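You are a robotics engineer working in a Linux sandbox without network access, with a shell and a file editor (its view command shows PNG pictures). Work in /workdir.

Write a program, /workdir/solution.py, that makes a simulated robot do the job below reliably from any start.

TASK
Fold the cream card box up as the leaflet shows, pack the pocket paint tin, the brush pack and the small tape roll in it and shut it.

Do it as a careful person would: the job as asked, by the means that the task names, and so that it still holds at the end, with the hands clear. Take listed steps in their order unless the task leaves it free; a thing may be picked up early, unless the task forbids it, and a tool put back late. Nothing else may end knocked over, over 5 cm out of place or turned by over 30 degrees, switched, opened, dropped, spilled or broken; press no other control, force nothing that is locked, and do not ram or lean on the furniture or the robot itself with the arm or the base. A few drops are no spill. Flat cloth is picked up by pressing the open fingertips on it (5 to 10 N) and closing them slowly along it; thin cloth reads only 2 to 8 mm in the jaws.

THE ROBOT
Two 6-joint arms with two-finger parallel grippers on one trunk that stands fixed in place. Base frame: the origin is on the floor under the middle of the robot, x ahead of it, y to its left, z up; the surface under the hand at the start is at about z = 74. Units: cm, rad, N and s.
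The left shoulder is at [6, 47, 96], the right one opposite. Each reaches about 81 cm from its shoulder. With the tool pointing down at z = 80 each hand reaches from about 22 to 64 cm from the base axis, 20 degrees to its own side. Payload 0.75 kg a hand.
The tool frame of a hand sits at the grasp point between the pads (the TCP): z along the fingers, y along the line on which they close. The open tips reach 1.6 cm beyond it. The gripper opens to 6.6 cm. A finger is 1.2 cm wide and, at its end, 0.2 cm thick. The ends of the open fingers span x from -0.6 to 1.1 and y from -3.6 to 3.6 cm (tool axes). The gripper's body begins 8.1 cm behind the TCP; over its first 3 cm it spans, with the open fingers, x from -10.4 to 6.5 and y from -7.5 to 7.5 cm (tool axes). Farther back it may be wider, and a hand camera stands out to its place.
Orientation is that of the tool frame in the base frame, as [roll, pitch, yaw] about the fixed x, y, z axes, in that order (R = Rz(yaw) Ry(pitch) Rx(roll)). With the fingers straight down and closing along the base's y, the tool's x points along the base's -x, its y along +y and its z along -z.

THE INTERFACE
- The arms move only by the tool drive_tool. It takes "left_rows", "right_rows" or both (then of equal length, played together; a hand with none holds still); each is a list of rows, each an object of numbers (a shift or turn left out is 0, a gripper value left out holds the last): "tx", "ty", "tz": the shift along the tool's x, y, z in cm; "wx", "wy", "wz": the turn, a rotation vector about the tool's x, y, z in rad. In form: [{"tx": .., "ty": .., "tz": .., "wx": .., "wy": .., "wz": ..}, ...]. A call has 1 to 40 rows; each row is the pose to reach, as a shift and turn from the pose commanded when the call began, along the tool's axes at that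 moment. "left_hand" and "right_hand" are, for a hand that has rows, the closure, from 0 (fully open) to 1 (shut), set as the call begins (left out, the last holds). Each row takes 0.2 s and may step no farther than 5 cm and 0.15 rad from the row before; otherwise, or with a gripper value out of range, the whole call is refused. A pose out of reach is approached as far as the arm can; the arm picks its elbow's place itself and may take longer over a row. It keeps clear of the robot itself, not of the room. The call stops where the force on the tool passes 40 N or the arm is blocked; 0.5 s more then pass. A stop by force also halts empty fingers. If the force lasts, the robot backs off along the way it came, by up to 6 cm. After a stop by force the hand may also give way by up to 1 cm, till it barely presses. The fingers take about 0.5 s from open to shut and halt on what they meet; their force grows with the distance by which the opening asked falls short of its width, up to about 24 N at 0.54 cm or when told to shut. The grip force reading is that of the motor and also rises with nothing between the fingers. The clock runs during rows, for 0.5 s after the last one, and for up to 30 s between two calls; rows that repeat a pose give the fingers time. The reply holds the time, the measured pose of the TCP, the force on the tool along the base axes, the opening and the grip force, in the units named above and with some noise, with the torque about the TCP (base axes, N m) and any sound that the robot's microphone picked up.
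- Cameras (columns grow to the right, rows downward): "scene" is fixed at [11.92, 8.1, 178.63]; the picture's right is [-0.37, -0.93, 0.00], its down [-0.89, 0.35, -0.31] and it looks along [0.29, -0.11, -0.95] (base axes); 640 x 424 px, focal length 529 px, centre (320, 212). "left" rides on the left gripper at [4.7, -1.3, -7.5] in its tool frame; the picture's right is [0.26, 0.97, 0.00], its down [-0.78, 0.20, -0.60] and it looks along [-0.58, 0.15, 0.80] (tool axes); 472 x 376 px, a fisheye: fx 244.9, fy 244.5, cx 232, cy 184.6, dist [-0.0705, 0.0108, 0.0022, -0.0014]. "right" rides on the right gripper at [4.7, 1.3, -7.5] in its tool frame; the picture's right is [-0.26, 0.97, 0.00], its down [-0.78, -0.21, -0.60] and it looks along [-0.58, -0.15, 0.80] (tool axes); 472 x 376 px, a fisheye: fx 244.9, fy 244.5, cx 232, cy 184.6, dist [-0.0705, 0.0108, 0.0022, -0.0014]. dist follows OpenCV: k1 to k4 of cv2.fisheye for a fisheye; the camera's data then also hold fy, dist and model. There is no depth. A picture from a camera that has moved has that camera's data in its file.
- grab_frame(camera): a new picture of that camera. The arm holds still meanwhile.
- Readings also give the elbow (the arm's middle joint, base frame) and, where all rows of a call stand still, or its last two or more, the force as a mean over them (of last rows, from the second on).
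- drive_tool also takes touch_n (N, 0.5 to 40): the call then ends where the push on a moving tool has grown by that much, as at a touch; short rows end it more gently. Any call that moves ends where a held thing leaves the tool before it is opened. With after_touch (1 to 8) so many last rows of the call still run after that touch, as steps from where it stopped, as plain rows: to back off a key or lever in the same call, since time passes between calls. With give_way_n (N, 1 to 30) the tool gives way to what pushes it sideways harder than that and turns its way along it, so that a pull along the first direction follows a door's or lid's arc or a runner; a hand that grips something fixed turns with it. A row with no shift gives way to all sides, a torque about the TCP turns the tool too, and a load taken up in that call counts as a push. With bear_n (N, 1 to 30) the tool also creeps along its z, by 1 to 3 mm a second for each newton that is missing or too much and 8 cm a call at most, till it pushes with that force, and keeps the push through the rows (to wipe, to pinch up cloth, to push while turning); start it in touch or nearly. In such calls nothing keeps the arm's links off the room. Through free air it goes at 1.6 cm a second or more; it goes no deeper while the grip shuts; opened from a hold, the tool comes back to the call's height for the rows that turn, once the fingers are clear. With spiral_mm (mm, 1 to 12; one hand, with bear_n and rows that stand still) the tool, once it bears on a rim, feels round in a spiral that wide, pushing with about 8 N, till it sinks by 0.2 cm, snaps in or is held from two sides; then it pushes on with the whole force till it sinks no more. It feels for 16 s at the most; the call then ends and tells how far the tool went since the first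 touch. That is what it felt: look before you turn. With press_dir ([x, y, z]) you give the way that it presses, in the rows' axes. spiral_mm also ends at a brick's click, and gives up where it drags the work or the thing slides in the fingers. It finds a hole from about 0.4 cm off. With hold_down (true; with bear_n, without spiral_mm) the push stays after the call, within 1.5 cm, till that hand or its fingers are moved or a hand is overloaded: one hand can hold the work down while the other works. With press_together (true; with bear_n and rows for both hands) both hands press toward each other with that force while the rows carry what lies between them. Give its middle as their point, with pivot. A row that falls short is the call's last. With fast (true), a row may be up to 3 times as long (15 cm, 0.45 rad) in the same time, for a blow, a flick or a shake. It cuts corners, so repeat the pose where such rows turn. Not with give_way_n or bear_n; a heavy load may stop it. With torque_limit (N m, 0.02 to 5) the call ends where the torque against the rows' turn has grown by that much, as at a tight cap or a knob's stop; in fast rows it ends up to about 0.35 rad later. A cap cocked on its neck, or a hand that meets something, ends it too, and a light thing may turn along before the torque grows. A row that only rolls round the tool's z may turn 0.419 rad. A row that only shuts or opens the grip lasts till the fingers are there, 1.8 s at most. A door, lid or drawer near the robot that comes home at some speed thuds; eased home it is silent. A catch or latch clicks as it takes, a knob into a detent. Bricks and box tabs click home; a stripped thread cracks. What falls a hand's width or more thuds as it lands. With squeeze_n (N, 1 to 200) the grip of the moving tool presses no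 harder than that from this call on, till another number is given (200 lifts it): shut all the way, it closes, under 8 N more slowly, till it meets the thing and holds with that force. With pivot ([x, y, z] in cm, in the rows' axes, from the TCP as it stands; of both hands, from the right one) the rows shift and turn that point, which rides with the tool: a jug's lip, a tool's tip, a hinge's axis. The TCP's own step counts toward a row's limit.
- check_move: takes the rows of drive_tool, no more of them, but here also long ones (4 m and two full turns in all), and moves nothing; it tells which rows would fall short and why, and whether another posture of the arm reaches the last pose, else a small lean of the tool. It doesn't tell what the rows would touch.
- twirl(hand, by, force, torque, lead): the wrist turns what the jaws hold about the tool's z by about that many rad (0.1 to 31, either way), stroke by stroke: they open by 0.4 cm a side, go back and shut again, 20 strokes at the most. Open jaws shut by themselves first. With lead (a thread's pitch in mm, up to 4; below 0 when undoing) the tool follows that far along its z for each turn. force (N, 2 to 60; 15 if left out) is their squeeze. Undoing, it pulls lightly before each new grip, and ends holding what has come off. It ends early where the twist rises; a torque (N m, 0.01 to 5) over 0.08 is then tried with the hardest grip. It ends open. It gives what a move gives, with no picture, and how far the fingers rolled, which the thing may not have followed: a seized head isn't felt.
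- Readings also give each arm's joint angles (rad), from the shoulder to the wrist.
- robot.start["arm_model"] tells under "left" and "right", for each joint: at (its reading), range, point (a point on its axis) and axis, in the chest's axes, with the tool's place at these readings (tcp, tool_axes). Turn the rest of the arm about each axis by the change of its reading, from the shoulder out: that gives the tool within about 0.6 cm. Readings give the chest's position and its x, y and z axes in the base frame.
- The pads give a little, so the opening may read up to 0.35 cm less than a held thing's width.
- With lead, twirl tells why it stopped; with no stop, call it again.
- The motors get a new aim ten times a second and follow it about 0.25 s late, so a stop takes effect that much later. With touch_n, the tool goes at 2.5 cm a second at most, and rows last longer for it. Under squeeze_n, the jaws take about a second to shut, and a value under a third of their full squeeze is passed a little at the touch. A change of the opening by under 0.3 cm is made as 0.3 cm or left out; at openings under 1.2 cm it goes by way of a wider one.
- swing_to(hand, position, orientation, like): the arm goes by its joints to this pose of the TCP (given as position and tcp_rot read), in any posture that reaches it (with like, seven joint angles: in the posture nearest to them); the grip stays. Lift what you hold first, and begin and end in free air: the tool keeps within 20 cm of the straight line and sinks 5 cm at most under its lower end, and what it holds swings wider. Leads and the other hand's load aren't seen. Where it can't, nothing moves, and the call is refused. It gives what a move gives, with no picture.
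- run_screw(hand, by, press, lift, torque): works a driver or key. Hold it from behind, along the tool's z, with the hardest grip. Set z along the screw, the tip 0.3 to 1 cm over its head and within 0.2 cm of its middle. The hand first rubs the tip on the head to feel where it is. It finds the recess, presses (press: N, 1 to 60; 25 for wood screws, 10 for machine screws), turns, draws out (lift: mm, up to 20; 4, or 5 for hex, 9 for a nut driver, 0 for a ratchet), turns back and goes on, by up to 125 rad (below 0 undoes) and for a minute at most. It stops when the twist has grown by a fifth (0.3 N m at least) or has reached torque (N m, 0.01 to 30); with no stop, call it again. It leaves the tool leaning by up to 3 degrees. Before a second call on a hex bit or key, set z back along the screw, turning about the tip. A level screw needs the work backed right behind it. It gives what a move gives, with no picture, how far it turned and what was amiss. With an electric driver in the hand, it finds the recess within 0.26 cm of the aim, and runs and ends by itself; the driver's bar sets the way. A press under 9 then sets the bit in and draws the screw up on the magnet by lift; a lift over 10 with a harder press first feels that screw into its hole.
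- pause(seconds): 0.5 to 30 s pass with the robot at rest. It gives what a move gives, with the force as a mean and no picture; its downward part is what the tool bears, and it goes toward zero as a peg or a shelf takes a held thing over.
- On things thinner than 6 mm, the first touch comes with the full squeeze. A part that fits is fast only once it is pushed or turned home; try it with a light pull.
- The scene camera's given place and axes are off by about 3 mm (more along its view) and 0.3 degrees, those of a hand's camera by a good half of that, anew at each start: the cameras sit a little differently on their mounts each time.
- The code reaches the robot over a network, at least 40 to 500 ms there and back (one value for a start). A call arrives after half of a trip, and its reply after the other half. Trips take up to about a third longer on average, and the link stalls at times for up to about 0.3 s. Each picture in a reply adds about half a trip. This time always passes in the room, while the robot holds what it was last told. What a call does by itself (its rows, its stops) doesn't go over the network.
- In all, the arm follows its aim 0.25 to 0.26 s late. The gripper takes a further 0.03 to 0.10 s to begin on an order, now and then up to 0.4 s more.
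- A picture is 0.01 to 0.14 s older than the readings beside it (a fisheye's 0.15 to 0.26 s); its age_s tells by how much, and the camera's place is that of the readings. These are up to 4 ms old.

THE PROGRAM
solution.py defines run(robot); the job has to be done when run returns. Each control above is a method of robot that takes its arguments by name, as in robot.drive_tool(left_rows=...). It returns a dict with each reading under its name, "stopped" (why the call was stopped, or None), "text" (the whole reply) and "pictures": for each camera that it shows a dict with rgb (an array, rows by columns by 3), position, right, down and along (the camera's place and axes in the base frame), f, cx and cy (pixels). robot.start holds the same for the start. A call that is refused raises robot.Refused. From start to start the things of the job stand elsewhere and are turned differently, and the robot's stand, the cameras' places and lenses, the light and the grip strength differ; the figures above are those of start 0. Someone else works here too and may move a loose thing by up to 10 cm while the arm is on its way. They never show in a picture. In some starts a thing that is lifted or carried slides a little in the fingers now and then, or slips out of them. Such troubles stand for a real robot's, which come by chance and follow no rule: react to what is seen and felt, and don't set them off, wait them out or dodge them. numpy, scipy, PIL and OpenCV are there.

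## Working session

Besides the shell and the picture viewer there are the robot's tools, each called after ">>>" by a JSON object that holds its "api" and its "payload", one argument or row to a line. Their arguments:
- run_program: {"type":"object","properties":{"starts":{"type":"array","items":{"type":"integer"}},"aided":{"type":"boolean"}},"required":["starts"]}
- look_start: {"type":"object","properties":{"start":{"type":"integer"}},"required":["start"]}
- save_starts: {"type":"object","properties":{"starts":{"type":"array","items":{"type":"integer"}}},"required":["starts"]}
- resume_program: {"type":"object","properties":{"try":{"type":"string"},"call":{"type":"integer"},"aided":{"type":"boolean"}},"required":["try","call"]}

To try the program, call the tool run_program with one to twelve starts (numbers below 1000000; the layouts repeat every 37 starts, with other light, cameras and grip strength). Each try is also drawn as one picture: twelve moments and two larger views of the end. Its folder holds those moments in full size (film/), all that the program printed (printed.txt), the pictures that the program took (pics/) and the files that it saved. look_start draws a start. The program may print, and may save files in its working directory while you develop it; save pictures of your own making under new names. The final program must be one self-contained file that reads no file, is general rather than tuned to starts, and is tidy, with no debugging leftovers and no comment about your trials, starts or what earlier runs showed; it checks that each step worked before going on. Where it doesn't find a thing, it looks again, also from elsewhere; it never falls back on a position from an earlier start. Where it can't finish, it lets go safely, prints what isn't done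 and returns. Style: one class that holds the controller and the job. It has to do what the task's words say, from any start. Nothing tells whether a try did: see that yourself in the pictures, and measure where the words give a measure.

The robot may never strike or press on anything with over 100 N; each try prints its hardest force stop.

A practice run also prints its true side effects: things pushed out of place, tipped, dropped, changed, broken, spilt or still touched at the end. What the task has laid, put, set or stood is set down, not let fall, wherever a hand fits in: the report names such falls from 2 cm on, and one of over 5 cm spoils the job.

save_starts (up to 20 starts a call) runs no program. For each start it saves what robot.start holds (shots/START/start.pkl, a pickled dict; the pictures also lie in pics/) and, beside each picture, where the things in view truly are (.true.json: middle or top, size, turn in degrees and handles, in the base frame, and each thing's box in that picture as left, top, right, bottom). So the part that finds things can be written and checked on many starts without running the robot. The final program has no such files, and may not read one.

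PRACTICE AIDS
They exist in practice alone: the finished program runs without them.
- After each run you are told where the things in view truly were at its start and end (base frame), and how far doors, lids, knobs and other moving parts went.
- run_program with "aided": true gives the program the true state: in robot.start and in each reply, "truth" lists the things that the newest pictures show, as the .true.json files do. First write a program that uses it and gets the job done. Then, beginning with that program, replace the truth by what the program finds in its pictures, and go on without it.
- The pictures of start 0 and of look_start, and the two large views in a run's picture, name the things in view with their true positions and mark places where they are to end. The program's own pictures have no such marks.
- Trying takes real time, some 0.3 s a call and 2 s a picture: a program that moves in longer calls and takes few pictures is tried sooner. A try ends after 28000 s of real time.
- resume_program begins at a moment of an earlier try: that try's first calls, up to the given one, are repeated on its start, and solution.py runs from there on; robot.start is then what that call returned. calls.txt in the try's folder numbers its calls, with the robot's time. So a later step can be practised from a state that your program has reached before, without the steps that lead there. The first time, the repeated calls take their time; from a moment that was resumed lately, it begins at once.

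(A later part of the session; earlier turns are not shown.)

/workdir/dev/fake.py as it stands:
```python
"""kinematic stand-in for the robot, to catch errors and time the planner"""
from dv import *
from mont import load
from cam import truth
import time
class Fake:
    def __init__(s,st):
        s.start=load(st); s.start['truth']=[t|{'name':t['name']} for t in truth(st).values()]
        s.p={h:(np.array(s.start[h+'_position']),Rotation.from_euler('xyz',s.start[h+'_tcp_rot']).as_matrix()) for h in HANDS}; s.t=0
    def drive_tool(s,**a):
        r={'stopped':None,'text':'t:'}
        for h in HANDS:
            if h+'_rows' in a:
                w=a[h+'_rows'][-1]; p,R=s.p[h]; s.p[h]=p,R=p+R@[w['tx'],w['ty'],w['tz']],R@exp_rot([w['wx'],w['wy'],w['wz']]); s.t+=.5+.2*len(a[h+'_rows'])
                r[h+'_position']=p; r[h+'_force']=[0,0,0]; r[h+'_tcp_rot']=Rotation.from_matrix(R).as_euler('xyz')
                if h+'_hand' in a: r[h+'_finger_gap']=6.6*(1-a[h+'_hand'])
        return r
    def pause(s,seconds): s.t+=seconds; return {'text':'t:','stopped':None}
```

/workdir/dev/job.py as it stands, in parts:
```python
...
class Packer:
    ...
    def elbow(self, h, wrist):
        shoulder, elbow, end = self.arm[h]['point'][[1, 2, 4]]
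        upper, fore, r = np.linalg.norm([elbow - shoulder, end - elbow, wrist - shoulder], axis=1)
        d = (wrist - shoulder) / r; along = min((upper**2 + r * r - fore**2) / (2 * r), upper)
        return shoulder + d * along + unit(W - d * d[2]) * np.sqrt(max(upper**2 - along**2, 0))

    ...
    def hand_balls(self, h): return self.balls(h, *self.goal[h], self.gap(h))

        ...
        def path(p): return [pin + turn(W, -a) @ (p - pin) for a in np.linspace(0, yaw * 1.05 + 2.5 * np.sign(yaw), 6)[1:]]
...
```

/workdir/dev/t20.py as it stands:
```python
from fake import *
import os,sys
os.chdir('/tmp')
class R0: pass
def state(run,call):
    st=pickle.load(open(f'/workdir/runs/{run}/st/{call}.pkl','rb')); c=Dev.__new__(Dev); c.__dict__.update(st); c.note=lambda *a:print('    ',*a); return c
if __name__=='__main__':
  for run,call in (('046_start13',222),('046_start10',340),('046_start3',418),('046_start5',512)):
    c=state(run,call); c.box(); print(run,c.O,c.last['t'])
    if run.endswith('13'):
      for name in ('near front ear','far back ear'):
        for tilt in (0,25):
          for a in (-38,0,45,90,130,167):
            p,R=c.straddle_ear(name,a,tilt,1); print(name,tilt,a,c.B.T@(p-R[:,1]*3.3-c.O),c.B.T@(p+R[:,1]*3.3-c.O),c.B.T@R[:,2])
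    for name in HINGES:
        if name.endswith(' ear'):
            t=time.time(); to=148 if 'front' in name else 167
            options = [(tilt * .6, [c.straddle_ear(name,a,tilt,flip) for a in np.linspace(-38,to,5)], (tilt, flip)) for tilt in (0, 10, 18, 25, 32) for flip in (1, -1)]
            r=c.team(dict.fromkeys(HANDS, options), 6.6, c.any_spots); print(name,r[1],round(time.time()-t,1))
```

```bash
cd /workdir/dev; W=130 ./lq 049_start10 470 501|grep -v STATE; W=130 ./lq 049_start5 607 637|grep -v STATE; W=130 ./lq 049_start12 415 445|grep -v STATE; W=130 ./lq 049_start7 560 589|grep -v STATE;  W=130 ./lq 049_start10 666 726
```

```text
/workdir/runs/049_start10
#477  r 0.1,-14.8,1.6 e0.3,-0.1,-0.5 F-4,-25,-5 g6.6 | in=2 rim=3 fr=4 B=40.1,8,0/-3/0
#478 wait | in=12 rim=11 fr=-0 B=40.2,8.1,0/-3/0
#479  r 0.3,-13.1,4.5 e0.5,1.2,1.6 F-2,-12,3 g6.6 | in=37 rim=14
#480 wait | in=43
#481  r -0.6,-12.1,4.4 e-0.5,1.4,0.5 F-6,-9,1 g6.5 | in=20 rim=-1
#488  r 0.3,-13.9,3.2 e0.3,-0,0.2 F-4,-13,3 g3.3 | in=44 rim=11 fr=8 B=40.2,7.9,0/-3/0
#489  r 0.3,-3.7,6.4 e0.3,-0.1,1.4 F-6,-13,16 g3.4 | in=74 rim=7 nf=92 N=77 fr=91 ff=93 F=77
#490 wait | in=84 rim=12 N=79 F=79
#491  r 0,-10.6,7.1 e-0,0.1,0.1 F7,13,-2 g3.2 | in=46 rim=1 nf=80 fr=51 ff=87 F=80
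    == folding the front wall
    team right 2 6 (4, 4) lean [0. 0. 1.]
/workdir/runs/049_start5
#613  r 0.3,-15,1.2 e0.2,-0.2,-0.9 F-3,-24,-5 g6.6 | fr=4 rim=1 B=37.8,6.4,0/0/0
#614 wait | fr=-0 rim=9 in=10 B=37.9,6.5,0/1/0
#615  r 0.6,-14,3.4 e0.5,0.3,0.5 F-5,-20,2 g6.6 | rim=14 in=22 B=37.9,6.6,0/1/0
#616 wait | rim=11 in=43
#617  r -0.1,-11.9,5.2 e-0.2,1.7,1.3 F-2,-3,-3 g6.6 | rim=-1 in=20 B=37.9,6.5,0/1/0
#624  r 0.3,-13.8,3.1 e0.2,0.1,0 F-5,-11,3 g3.3 | fr=8 rim=11 in=46
#625  r 0.4,-3.4,6.2 e0.3,0.2,1.2 F-9,-17,16 g3.4 | N=80 nf=120 fr=94 rim=30 in=51 ff=108 B=37.9,6.3,0/1/0
#626 wait | N=81 nf=113 fr=93 rim=36 in=53 F=81 ff=110
#627  r -0.2,-10.4,6.8 e-0.2,0.4,-0.2 F8,11,-3 g3.3 | nf=84 fr=52 rim=17 in=28 ff=86
    == folding the front wall
    team right 0 11 (4, 0) lean [0.07 0.2  0.98]
/workdir/runs/049_start12
#421  r 0.1,-15,2 e0.2,-0,-0.1 F-4,-22,-3 g6.6 | rim=8 in=9 B=37.6,0.1,0/5/0
#422 wait | rim=9 in=10 B=37.6,0.2,0/5/0
#423  r 0.3,-14.5,3.2 e0.4,0,0.2 F-5,-18,-2 g6.6 | rim=15 in=16 B=37.7,0.2,0/5/0
#424 wait | in=22
#425  r 0.3,-13.4,4.5 e0.4,0.3,0.6 F-1,-10,-2 g6.6 | rim=17 in=34 B=37.7,0.2,0/6/0
#426 wait | in=38
#427  r -0.2,-16.1,3.5 e-0,0.2,0.1 F8,7,-4 g6.6 | fr=1 rim=4 in=16 B=37.7,0.2,0/5/0
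#432  r 0.2,-14.1,3.3 e0.2,-0.2,0.2 F-1,-7,-5 g3.3 | fr=6 rim=17 in=38 B=37.7,0.1,0/6/0
#433  r 0.2,-4,6.5 e0.1,-0.3,1.6 F-7,-9,23 g3.5 | N=77 F=77 fr=91 nf=93 rim=8 in=70 ff=93
#434 wait | N=80 F=80 rim=17 in=81 ff=94
#435  r -0,-10.5,7 e-0.1,0.3,-0 F9,9,-4 g3.3 | fr=51 nf=84 rim=6 in=44 ff=85
    == folding the front wall
    team right 2 6 (4, 4) lean [0. 0. 1.]
/workdir/runs/049_start7
#565  r 0,-14.9,1.5 e0.2,-0.1,-0.6 F-4,-25,-4 g6.6 | in=2 fr=4 rim=2 B=37.7,9.7,0/4/0
#566 wait | in=10 fr=-0 rim=9 B=37.8,9.8,0/4/0
#567  r 0.2,-13.7,4 e0.4,0.6,1 F-4,-17,3 g6.6 | in=28 rim=15 B=37.8,9.9,0/4/0
#568 wait | in=41 rim=13
#569  r -0.7,-12,4.5 e-0.5,1.5,0.6 F-7,-11,2 g6.6 | in=18 rim=-1
#576  r 0.2,-14,3.1 e0.2,-0.2,0.1 F-7,-14,3 g3.4 | in=44 fr=5 rim=12 B=37.9,9.7,0/4/0
#577  r -0.1,-3.5,6.5 e-0.1,0.2,1.5 F-12,-18,17 g3.4 | N=76 in=53 nf=108 fr=95 rim=22 ff=119 B=37.8,9.7,0/4/0
#578 wait | N=79 in=56 nf=112 fr=94 rim=29 ff=116 B=37.9,9.7,0/4/0
#579  r -0.1,-10.5,7 e-0.1,0.3,-0 F9,11,-3 g3.3 | in=30 nf=80 fr=53 rim=13 F=80 ff=84
#583  l -0.4,5.7,1.2 e-0.3,0.2,-0.3 F3,-5,-5 g0 | nf=79 fr=52 B=37.3,9.9,0.1/4/0
    == folding the front wall
    team right 0 11 (4, 4) lean [0. 0. 1.]
/workdir/runs/049_start10
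    STATE in=79 rim=42 nf=88 N=91 fr=52 nb=93 ff=88 F=91 fb=94 B=39.5,8.5,0.1/-2/0
    == folding the front wall
    team right 6 13 (0, 5.5) lean [0. 0. 1.]
    best left 2
    ridge -1.5 6 [-0.17 -0.65 -0.74] [ 0.14  0.   -0.99]
#679  r -1.3,-7.3,4 e0.2,0.2,0.5 F-5,-8,6 g4.4 | in=82 rim=41 fr=73 ff=89
#680  r -1.3,-7.1,3.2 e0.2,-0.2,-0.2 F-7,-13,5 g3.2 | in=92 rim=44 fr=83
#681  r -1.4,-7.2,2.7 e0.1,-0.1,-0.3 F-6,-11,2 g2.8 | in=96 rim=49 fr=86 ff=90
#682  r -1.5,-7.3,2.5 e0,0,-0.2 F-2,-2,1 g2.2 | in=103 rim=53 fr=88 stopped in row 5 (right hand): the held thing left the tool; t
#685  r -1.4,-7.6,2.3 e0.1,0.1,-0.2 F-5,-13,4 g1.4 | in=113 rim=57 fr=90 B=39.6,8.6,0/-2/0
#686  r -1.5,-7.6,1.6 e0,0.2,0.3 F-1,-2,5 g1.4 | rim=59
#687  r -1.4,-7.8,1.4 e0.1,-0.1,0.1 F-8,-14,3 g0.9 | in=118 rim=61
    pinch 0.86
#692  l 6.3,-7.7,5.8 e0.3,0,0.5 F2,1,19 g0 | in=117 rim=62 bk=-1 B=39.7,8.7,0.2/-2/1
#693 wait | rim=63
#694  l 6.3,-7.7,5.7 e0.3,-0,0.4 F-4,4,25 g0 | in=108 rim=72 B=39.8,8.7,0.2/-2/1
#695 wait | in=106 rim=75 B=39.8,8.7,0.1/-2/1
#696  l 6.3,-7.7,5.6 e0.3,0,0.3 F-6,5,31 g0 | in=100 rim=80 bk=-0 B=39.8,8.7,0.1/-2/0 heard: click, click
#698  r -1.4,-7.5,1.4 e0.1,0.3,0.1 F-6,-11,3 g1.3 | in=88 rim=92 B=39.8,8.7,0/-2/0
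#699  l 6.3,-7.5,5.4 e0.3,0.2,0.3 F-1,1,30 g0 | in=87 rim=94 B=39.8,8.7,0.1/-2/0
#700 wait | in=86
#702  l 6.1,-7.6,8.1 e0.1,0.2,-0.2 F-1,1,-5 g0 | rim=93 fr=89
    gauge left [ 0.03  0.05 -0.3  -0.46 -0.53 -0.07]
    gauge right [-0.15 -0.05 -0.21  1.07 -0.31 -0.45]
    STATE in=86 rim=93 nf=88 N=91 fr=89 nb=93 ff=90 F=91 fb=94 B=39.8,8.7,0.1/-2/0
    ##### pack_all 717
    spot brush pack right [ 49.5 -14.5 180.5] err [-0.3 -0.2] 1 tilt 0
    spot tape roll right [ 61.3 -18.6   0. ] err [-0.3 -0.3]  tilt 0
    == moving the box into reach
    presser 0
```

```bash
cd /workdir/dev; W=150 ./lq 049_start18 732 780; grep -n "heard" ../runs/049_start18/log.txt | cut -c1-200;  W=150 ./lq 049_start18 1234 1300
```

```text
/workdir/runs/049_start18
    STATE N=91 nb=93 nf=88 fr=52 F=91 rim=51 fb=95 in=70 fw=1 ff=88 B=37.9,1.8,0.1/-8/0
    == folding the front wall
    team right 0 17 (0, 5.5) lean [-0.06  0.2   0.98]
    best left 41
    ridge 0 7 [-0.17 -0.65 -0.74] [ 0.  0. -1.]
#745  r 0.5,-7.1,5.3 e0.5,0.4,1.7 F-8,-14,19 g4.5 | nf=89 fr=76 rim=50 in=71 ff=89
#746  r 0.4,-6.5,5.3 e0.4,0.4,1.9 F-9,-15,22 g3.2 | nf=90 fr=90 ff=90
#747  r 0.5,-6.7,5.2 e0.5,0.4,2.2 F-10,-18,24 g2.8 | nf=93 fr=91 ff=93 B=37.9,1.9,0/-8/0
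#748  r 0.1,-7.6,2.6 e0.1,-0.2,-0.1 F-4,-9,3 g2.2 | nf=90 fr=88 rim=67 in=96 ff=90 B=37.9,1.9,0/-7/0
#749  r 0.1,-7.8,2.4 e0.1,-0.1,-0.1 F-6,-9,3 g1.5 | fr=90 rim=70 in=105
#750  r 0.2,-7.7,1.7 e0.2,0.1,0.4 F2,5,5 g1.5 | in=104
#751  r 0.2,-7.7,1.7 e0.2,0,0.4 F-6,-11,5 g0.8 | in=110
    pinch 0.83
#756  l 7.1,-7.2,5.8 e0.1,0.4,0.5 F8,1,24 g0 | rim=71 in=109 B=38,1.9,0.1/-8/0
#757 wait | rim=72 in=108
#758  l 6.6,-6.4,3.5 e-0.4,1.3,-1.8 F14,-6,20 g0 | F=89 rim=77 in=104 B=37.9,1.7,0/-8/0
#760  r -0.3,-8,0.6 e-0.3,-0.3,-0.7 F4,12,-12 g1.3 | F=88 rim=76 B=37.9,1.7,0.3/-8/2
#761  l 6.1,-6.5,2.9 e-0.9,1.2,-2.2 F-4,4,18 g0 | rim=75 B=37.9,1.7,0.2/-8/1 left hand out of reach, approached as far as the arm can: row 5 (row 5: j
#764  l 6.9,-7,7.2 e-0.1,0.6,-1.1 F16,-11,-4 g0 | B=38,1.6,0/-8/0 left hand out of reach, approached as far as the arm can: row 7 (row 7: the arm woul
    gauge left [-0.27  0.39 -0.66  0.74  0.11 -0.16]
    STATE N=91 nb=93 nf=90 fr=90 F=88 rim=75 fb=95 in=104 fw=1 ff=90 B=38,1.6,0/-8/0
    ##### pack_all 776
    spot brush pack right [ 58.3 -19.7 101.1] err [-0.3 -0. ] 0 tilt 0
    spot paint tin right [ 66.6 -26.4  71.2] err [-0.5  0.1] 0 tilt 0
1449:#1241  r 0.5,-7.1,5.2 e0.5,-0.2,0.5 F-1,-2,23 g0.0 | fr=91.0 rim=84.0 in=96.0 heard: click, click
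/workdir/runs/049_start18
    STATE N=91 nb=93 nf=90 fr=90 nw=95 F=89 rim=76 fb=95 in=103 flap=67 fw=101 ff=90 B=38.2,-7.2,0/-1/0
    ##### shut_lid 1234
    == shutting the lid
    best right 0
#1241  r 0.5,-7.1,5.2 e0.5,-0.2,0.5 F-1,-2,23 g0 | fr=91 rim=84 in=96 heard: click, click
    best left 12
#1242  l -0.3,30.4,6.1 e-0.3,0.1,-0 F1,1,3 g3 | fr=90 rim=88 in=92
#1243  l -0.2,29.2,2.3 e-0.2,0.1,0 F-5,5,4 g3 | rim=89 in=91
#1244  l -0.1,29.1,2.2 e-0.1,-0,-0 F-2,3,5 g0.3 | rim=90 flap=74
#1245  l 0.1,17.6,19.4 e0.1,-0,-0 F-12,16,-5 g0.3 | lid=12 rim=91 in=90 flap=54 B=38.2,-7.2,0.1/-2/0
#1246 wait | lid=11
#1247  l 0.1,25.8,12 e0.1,0,-0.1 F9,-8,-2 g0.3 | lid=2 flap=65 B=38.3,-7.2,0/-2/0
#1248  l 0.1,25.8,11.9 e0.1,0,-0.1 F6,-3,-2 g4 | lid=-0
    best left 0
#1251  l -0.2,31.2,0.9 e-0.2,0.2,0.1 F-6,3,3 g0 | in=89
#1253  l -0.1,26.2,4 e-0.1,0.2,-0 F-1,1,-7 g0 | bk=22
#1254  l 0,23,9.1 e0,0.3,-0 F-1,1,-6 g0 | bk=36 lid=4
#1255  l 0,18.6,13 e0,0.2,0.1 F0,1,-6 g0 | bk=50 lid=8 B=38.3,-7.2,0.1/-2/0
#1256  l 0.1,13.7,15.4 e0.1,0.1,-0.2 F-7,6,-1 g0 | bk=65 lid=10
#1257  l 0.2,9.8,17.2 e0.2,0.3,-0.1 F-8,8,-1 g0 | bk=79
#1258  l 0.4,7.6,12.9 e0.4,0.3,-0 F-6,8,2 g0 | bk=89 lid=9 B=38.3,-7.2,0/-2/0
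#1259  l 0.3,8.1,12.6 e0.3,0.2,0.1 F8,-7,-3 g1.5 | bk=90 lid=7
#1260  l 0.2,9,11.7 e0.2,0.2,0.1 F8,-7,-2 g4 | bk=91 rim=92
#1261  l -0,9.9,10.8 e-0,0.2,-0 F2,-0,3 g6.6 | F=90 lid=8
#1262  l 0.2,9.2,9.1 e0.2,0.5,0.1 F-5,8,4 g6.6 | lid=16
#1263  l 0.3,7.8,8.1 e0.3,0.3,0.2 F-6,7,4 g6.6 | nb=94 lid=30
#1264  l 0.3,6.1,6.6 e0.3,0.3,0 F-4,8,5 g6.6 | lid=52
#1265  l 0.3,6,6.5 e0.3,0.2,-0.1 F-3,5,5 g6.6 | lid=54
#1266  r 0.3,-7,6.1 e0.3,-0.1,0.3 F1,1,-4 g0 | fr=89 lid=53 rim=90 B=38.2,-7.3,0/-2/0
#1267  r 0.4,-12,6.9 e0.4,-0.1,0.2 F7,5,-6 g0 | lid=54
    best right 0
#1272  r 0.2,-5.3,12 e0.2,0.1,0.3 F9,10,0 g5.9 | lid=57
#1273  r 0.3,-5.5,11.4 e0.3,-0.1,0.5 F9,9,-1 g5.5 | lid=58 B=38.2,-7.4,0/-2/0
#1274  r 0.4,-5.7,9.9 e0.4,-0.2,0.5 F8,7,-1 g5 | lid=65 flap=78
#1275  r 0.5,-5.6,9.1 e0.5,-0.3,0.3 F2,1,5 g4.3 | bk=90 lid=68 flap=89 B=38.2,-7.3,0/-2/0
#1276  r 0.5,-5.3,8.5 e0.5,-0.4,0.2 F1,0,4 g3.5 | lid=71 flap=103
#1277  r 0.5,-5.6,7.7 e0.5,-0.4,0.2 F2,2,3 g3.6 | lid=74 flap=102
#1278  r 0.4,-5.9,6.6 e0.4,-0.5,0.1 F-0,-2,3 g3.6 | bk=89 lid=80 flap=95
#1281  r 0.2,-7.4,7.2 e0.2,0,0.2 F-7,-5,2 g6.6 | bk=87 flap=93 B=38.2,-8.2,0/-3/0
#1284  r 0.1,-7.7,6.5 e0,-0.2,-0.3 F-6,-8,1 g6.6 | bk=88 lid=86 flap=92 B=38.2,-8.5,0/-3/0
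#1285  r -0,-8.2,5.1 e-0.2,-0.5,-0.7 F3,4,4 g6.6 | lid=92 fb=94 flap=87
#1286  r -0,-8.1,4.7 e-0.2,-0.5,-0.1 F-1,-1,23 g6.5 | nb=93 lid=95 flap=85
#1287 wait | nb=90 fb=89
#1288  l -0.4,11.9,9.5 e-0,0.1,0 F8,-7,-5 g6.6 | nw=94
    STATE N=91 nb=90 bk=88 nf=90 fr=89 nw=94 F=90 lid=95 rim=90 fb=89 in=89 flap=85 fw=101 ff=90 B=38.2,-8.5,0/-3/0
```

```bash
cd /workdir/dev; W=200 ./lq 049_start7 589 637;  W=170 ./lq 049_start10 773 792; W=170 ./lq 049_start10 838 950
```

```text
/workdir/runs/049_start7
    STATE N=79 nb=98 in=30 nf=79 fr=52 rim=13 F=80 fb=93 ff=84 B=37.3,9.9,0.1/4/0
    == folding the front wall
    team right 0 11 (4, 4) lean [0. 0. 1.]
#598  r -11.8,-5.5,9.1 e-0,-1.5,6.4 F-7,-14,-1 g0 |  right hand out of reach, approached as far as the arm can: row 7 (row 7: the arm would meet the other arm; short by 1.5 cm and 0
    BACK OFF the arm falls short
#599  r -11.8,-5.2,8.4 e0,0.2,-1 F-3,-6,1 g1.2 |  right hand out of reach, approached as far as the arm can: row 2 (row 2: the arm would meet the other arm; short by 2.8 cm and 0
#600  r -12,-5.6,8.1 e-0.2,-0.1,-8.4 F-1,-2,-2 g1.2 |  right hand out of reach, approached as far as the arm can: row 3 (row 3: the arm would meet the other arm; short by 1 cm and 0
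    gauge right [ 0.11  0.18 -0.1   1.44 -0.48  0.12]
    STATE N=79 nb=98 in=30 nf=79 fr=52 rim=13 F=80 fb=93 ff=84 B=37,9.8,0.1/4/0
    == folding the front wall
    team right 0 10 (4, 4) lean [0. 0. 1.]
#622  r -11.6,-5.3,9.2 e0.2,-1.3,6.5 F-6,-15,-1 g0 |  right hand out of reach, approached as far as the arm can: row 7 (row 7: the arm would meet the other arm; short by 1.4 cm and 0
    BACK OFF the arm falls short
#623  r -11.6,-5,8.5 e-0,0.3,-1 F-2,-5,2 g1.2 |  right hand out of reach, approached as far as the arm can: row 2 (row 2: the arm would meet the other arm; short by 2.8 cm and 0
#624  r -11.6,-5,8.5 e-0,0.3,-8 F-3,-6,2 g1.2 |  right hand out of reach, approached as far as the arm can: row 1 (row 1: the arm would meet the other arm; short by 1 cm and 0
    gauge right [-0.07  0.06 -0.7   0.11 -0.14 -0.29]
    STATE N=79 nb=98 in=30 nf=79 fr=52 rim=13 F=80 fb=93 ff=84 B=37.1,9.9,0.1/4/0
    == folding the front wall
    team left 0 18 (-4, -4) lean [-0.21  0.01  0.98]
/workdir/runs/049_start10
    == packing the paint tin
    grasp paint tin 3 [ 0.  0. -1.] 84
    spot paint tin right [ 37.6 -18.5   2.3] err [-0.3  0. ] 0 tilt 0
    BACK OFF the paint tin is not in the fingers
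    STATE in=86 rim=93 nf=90 N=91 fr=89 nb=93 ff=90 F=91 fb=93 B=40.2,0,0/-3/0
    == packing the paint tin
    grasp paint tin 3 [ 0.  0. -1.] 84
/workdir/runs/049_start10
    ##### fold_lid 838
    == moving the box into reach
    presser 35
#850  r 6.2,-5.7,1.7 e-0.1,-0.1,0.1 F2,2,-6 g0 | fb=90 B=41.3,-14,0/-18/0
    STATE in=86 rim=93 nf=90 N=91 fr=89 nb=93 ff=90 F=91 fb=90 B=41.3,-14,0/-18/0
    == moving the box into reach
    presser 9
    presser 10
    STATE in=86 rim=93 nf=90 N=91 fr=89 nb=93 ff=90 F=91 fb=90 B=42,-14.3,0/-13/0
    == moving the box into reach
    presser 9
    presser 10
    STATE in=86 rim=93 nf=90 N=91 fr=89 nb=93 ff=90 F=91 fb=90 B=42.8,-14.2,0/-7/0
    == moving the box into reach
    presser 9
    STATE in=86 rim=93 nf=90 N=91 fr=89 nb=93 ff=90 F=91 fb=90 B=44.5,-16,0/-9/0
    == moving the box into reach
    presser 8
    STATE in=86 rim=93 nf=90 N=91 fr=89 nb=93 ff=90 F=91 fb=90 B=44.9,-16.2,0/-9/0
    == folding the near wing panel
    team right 8 30 ((5), 20) lean [-0.3   0.63  0.72]
    near wing 20 20 [20]
```

```bash
cd /workdir/dev; sed -n '/^#77[3-9]/p;/^#79[2-9]/p' ../runs/049_start10/log.txt | cut -c1-110; grep -h "^#598" ../runs/049_start7/log.txt | cut -c1-100; grep -n "598" ../runs/049_start7/calls.txt | head -3 | cut -c1-300; cat > t24.py <<'EOF'
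from t20 import *
c=state('049_start7',598)
print(c.last['text'][-900:])
for h in HANDS: print(h,c.tip(h),c.last[h+'_elbow'], c.elbow(h,c.tip(h)[0]-21.6*c.tip(h)[1][:,2]))
for h in HANDS: c.goal[h]=c.tip(h)
a,b=c.hand_balls('left'),c.hand_balls('right')
d=np.linalg.norm(a[:,None,:3]-b[:,:3],axis=2)-a[:,None,3]-b[:,3]; i=np.unravel_index(d.argmin(),d.shape); print(d.min(),i,a[i[0]],b[i[1]])
EOF
python3 t24.py
```

```text
#773  pic right | 
#774  r -2.0,-18.9,7.7 e-0.4,-0.3,-0.3 F-5,-5,3 g6.6 | 
#775 wait | 
#776  pic right | 
#777  r -1.7,-18.7,0.4 e-0.1,-0.1,-0.1 F0,-0,3 g6.6 | 
#778  r -1.5,-18.4,0.5 e0.2,0.2,0.0 F-3,-3,3 g2.7 | 
#779  r -1.7,-18.7,0.8 e-0.1,-0.1,-0.0 F5,6,-6 g3.9 | 
#792  pic right | 
#793  r 3.7,-18.8,7.6 e-0.4,-0.2,-0.4 F-7,-5,2 g6.6 | 
#794 wait | 
#795  pic right | 
#796  r 3.9,-18.6,0.6 e-0.1,0.0,0.1 F2,1,4 g6.6 | 
#797  r 3.9,-18.7,0.4 e-0.1,-0.1,-0.1 F-2,-2,4 g4.6 | 
#798  r 3.9,-18.7,6.3 e-0.0,-0.0,-0.2 F-1,-0,-7 g4.6 | 
#799  r -3.2,-1.8,6.2 e-0.1,-0.0,-0.3 F-8,-12,0 g4.6 | 
#598  r -11.8,-5.5,9.1 e-0.0,-1.5,6.4 F-7,-14,-1 g0.0 |  right hand out of reach, approached as far 
598:598 1409.8 s drive_tool
682:682 1598.0 s drive_tool
.8
left_position: [41.33, 14.04, 75.76]
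left_tcp_rot: [3.049, -0.03, 2.273]
left_force: [-1.1, 1.5, 25.3]
left_wrist_torque: [0.1, 0.29, 0.14]
left_finger_gap: 0.0
left_grasp_force: 18.2
left_joint angles: [0.789, 0.752, 0.0, 1.47, -0.115, 0.946, -0.014]
left_elbow: [23.5, 29.4, 113.8]
right_position: [25.89, 3.81, 84.81]
right_tcp_rot: [3.114, 0.002, -1.966]
right_force: [-6.1, -14.4, -1.1]
right_wrist_torque: [0.23, -0.12, 0.0]
right_finger_gap: 0.0
right_grasp_force: 16.5
right_joint angles: [1.189, 0.796, 0.0, 1.044, 0.03, 1.302, 0.005]
right_elbow: [15.61, -23.29, 112.71]
right hand out of reach, approached as far as the arm can: row 7 (row 7: the arm would meet the other arm; short by 1.5 cm and 0.017 rad)
right joints allow a turn about the tool's z of: [0.0, -2.967]
chest position: [-0.03, -0.01, 96.01]
chest axes: [[1.0, 0.0, 0.0004], [0.0, 1.0, 0.0001], [-0.0004, -0.0001, 1.0]]
left (array([41.15, 14.13, 74.43]), array([[-0.73,  0.68,  0.01],
       [ 0.68,  0.73, -0.  ],
       [-0.  ,  0.  , -1.  ]])) [23.5, 29.4, 113.8] [ 23.78  30.32 114.48]
right (array([25.91,  3.62, 83.11]), array([[-0.4 , -0.92,  0.  ],
       [-0.92,  0.4 , -0.01],
       [ 0.01, -0.  , -1.  ]])) [15.61, -23.29, 112.71] [ 15.34 -23.15 112.69]
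3.7105869309537085 (np.int64(24), np.int64(21)) [38.28 16.73 98.98  4.2 ] [29.21 11.27 95.96  3.1 ]
```

```bash
cd /workdir/dev; cat > t24.py <<'EOF'
from t20 import *
import glob
rows=[]
for d in sorted(glob.glob('/workdir/runs/04[6-9]*')):
    run=os.path.basename(d)
    for f in glob.glob(d+'/st/*.pkl'):
        n=int(os.path.basename(f)[:-4]); c=state(run,n)
        if np.linalg.norm(np.array(c.last['left_position'])-c.last['right_position'])>32: continue
        for h in HANDS: c.goal[h]=c.tip(h)
        a,b=c.hand_balls('left'),c.hand_balls('right')
        D=np.linalg.norm(a[:,None,:3]-b[:,:3],axis=2)-a[:,None,3]-b[:,3]
        fb=min(D[23:,:23].min(),D[:23,23:].min()); bb=D[10:23,10:23].min(); ff=D[23:,23:].min()
        t=c.last['text']; meet='meet the other' in t
        i=np.unravel_index(D.argmin(),D.shape)
        rows.append((run,n,round(fb,1),round(bb,1),round(ff,1),meet,tuple(map(int,i)),'STOP' if c.last.get('stopped') and 'force' in c.last['stopped'] else ''))
print([r for r in rows if r[5]])
for k in (2,3,4):
    seen=set(); print(k)
    for r in sorted(rows,key=lambda r:r[k]):
        if (r[0],r[1]//30) in seen: continue
        seen.add((r[0],r[1]//30)); print('  ',*r)
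        if len(seen)>7: break
EOF
python3 t24.py | sed 's/np.float64//g'
```

```text
[('046_start5', 427, (5.6), (2.8), (8.6), True, (19, 3), ''), ('046_start5', 430, (5.7), (2.8), (8.8), True, (19, 3), ''), ('046_start5', 429, (5.6), (2.9), (8.6), True, (19, 3), ''), ('046_start5', 425, (5.6), (2.9), (8.5), True, (19, 3), ''), ('047_start13', 382, (1.6), (5.5), (8.5), True, (21, 25), ''), ('047_start13', 351, (1.2), (6.4), (8.6), True, (21, 25), 'STOP'), ('047_start13', 378, (1.5), (6.0), (8.2), True, (21, 25), 'STOP'), ('049_start18', 764, (2.8), (1.1), (9.7), True, (7, 19), ''), ('049_start7', 598, (3.7), (6.6), (10.1), True, (24, 21), ''), ('049_start7', 623, (3.6), (6.0), (9.7), True, (24, 21), ''), ('049_start7', 600, (4.1), (5.7), (9.6), True, (24, 21), ''), ('049_start7', 622, (3.5), (6.4), (9.9), True, (24, 21), ''), ('049_start7', 426, (3.5), (2.1), (8.5), True, (22, 21), ''), ('049_start7', 624, (3.6), (6.0), (9.7), True, (24, 21), ''), ('049_start7', 599, (3.7), (6.0), (9.7), True, (24, 21), '')]
2
   047_start13 355 1.1 6.4 9.5 False (21, 25) 
   047_start13 378 1.5 6.0 8.2 True (21, 25) STOP
   049_start10 611 2.1 3.3 8.5 False (23, 14) 
   049_start10 570 2.3 3.5 8.7 False (23, 14) 
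   049_start10 569 2.3 3.5 8.6 False (23, 14) 
   049_start10 651 2.4 5.4 10.1 False (23, 14) 
   049_start18 764 2.8 1.1 9.7 True (7, 19) 
   049_start10 322 3.3 1.9 8.1 False (22, 21) 
3
   049_start18 765 3.5 -0.8 9.8 False (10, 14) 
   049_start12 553 4.8 -0.6 10.4 False (10, 14) 
   049_start18 591 5.8 -0.1 11.6 False (10, 14) 
   049_start5 526 6.7 0.0 6.1 False (19, 14) 
   047_start13 517 7.8 0.5 11.6 False (17, 14) 
   049_start18 503 3.6 0.6 9.1 False (21, 13) 
   049_start7 694 7.6 0.6 12.5 False (10, 14) 
   047_start13 506 5.9 0.7 11.3 False (17, 14) 
4
   049_start5 527 5.8 0.1 4.1 False (19, 19) 
   049_start18 525 4.6 2.0 5.0 False (14, 14) 
   046_start10 463 4.9 0.9 5.4 False (14, 21) 
   046_start3 428 5.6 1.8 5.4 False (19, 10) 
   047_start13 470 4.1 2.5 5.8 False (14, 22) 
   047_start13 408 4.4 2.5 5.8 False (14, 19) 
   049_start12 477 4.5 2.6 6.1 False (14, 19) 
   049_start18 545 5.0 1.6 6.1 False (14, 14) 
```

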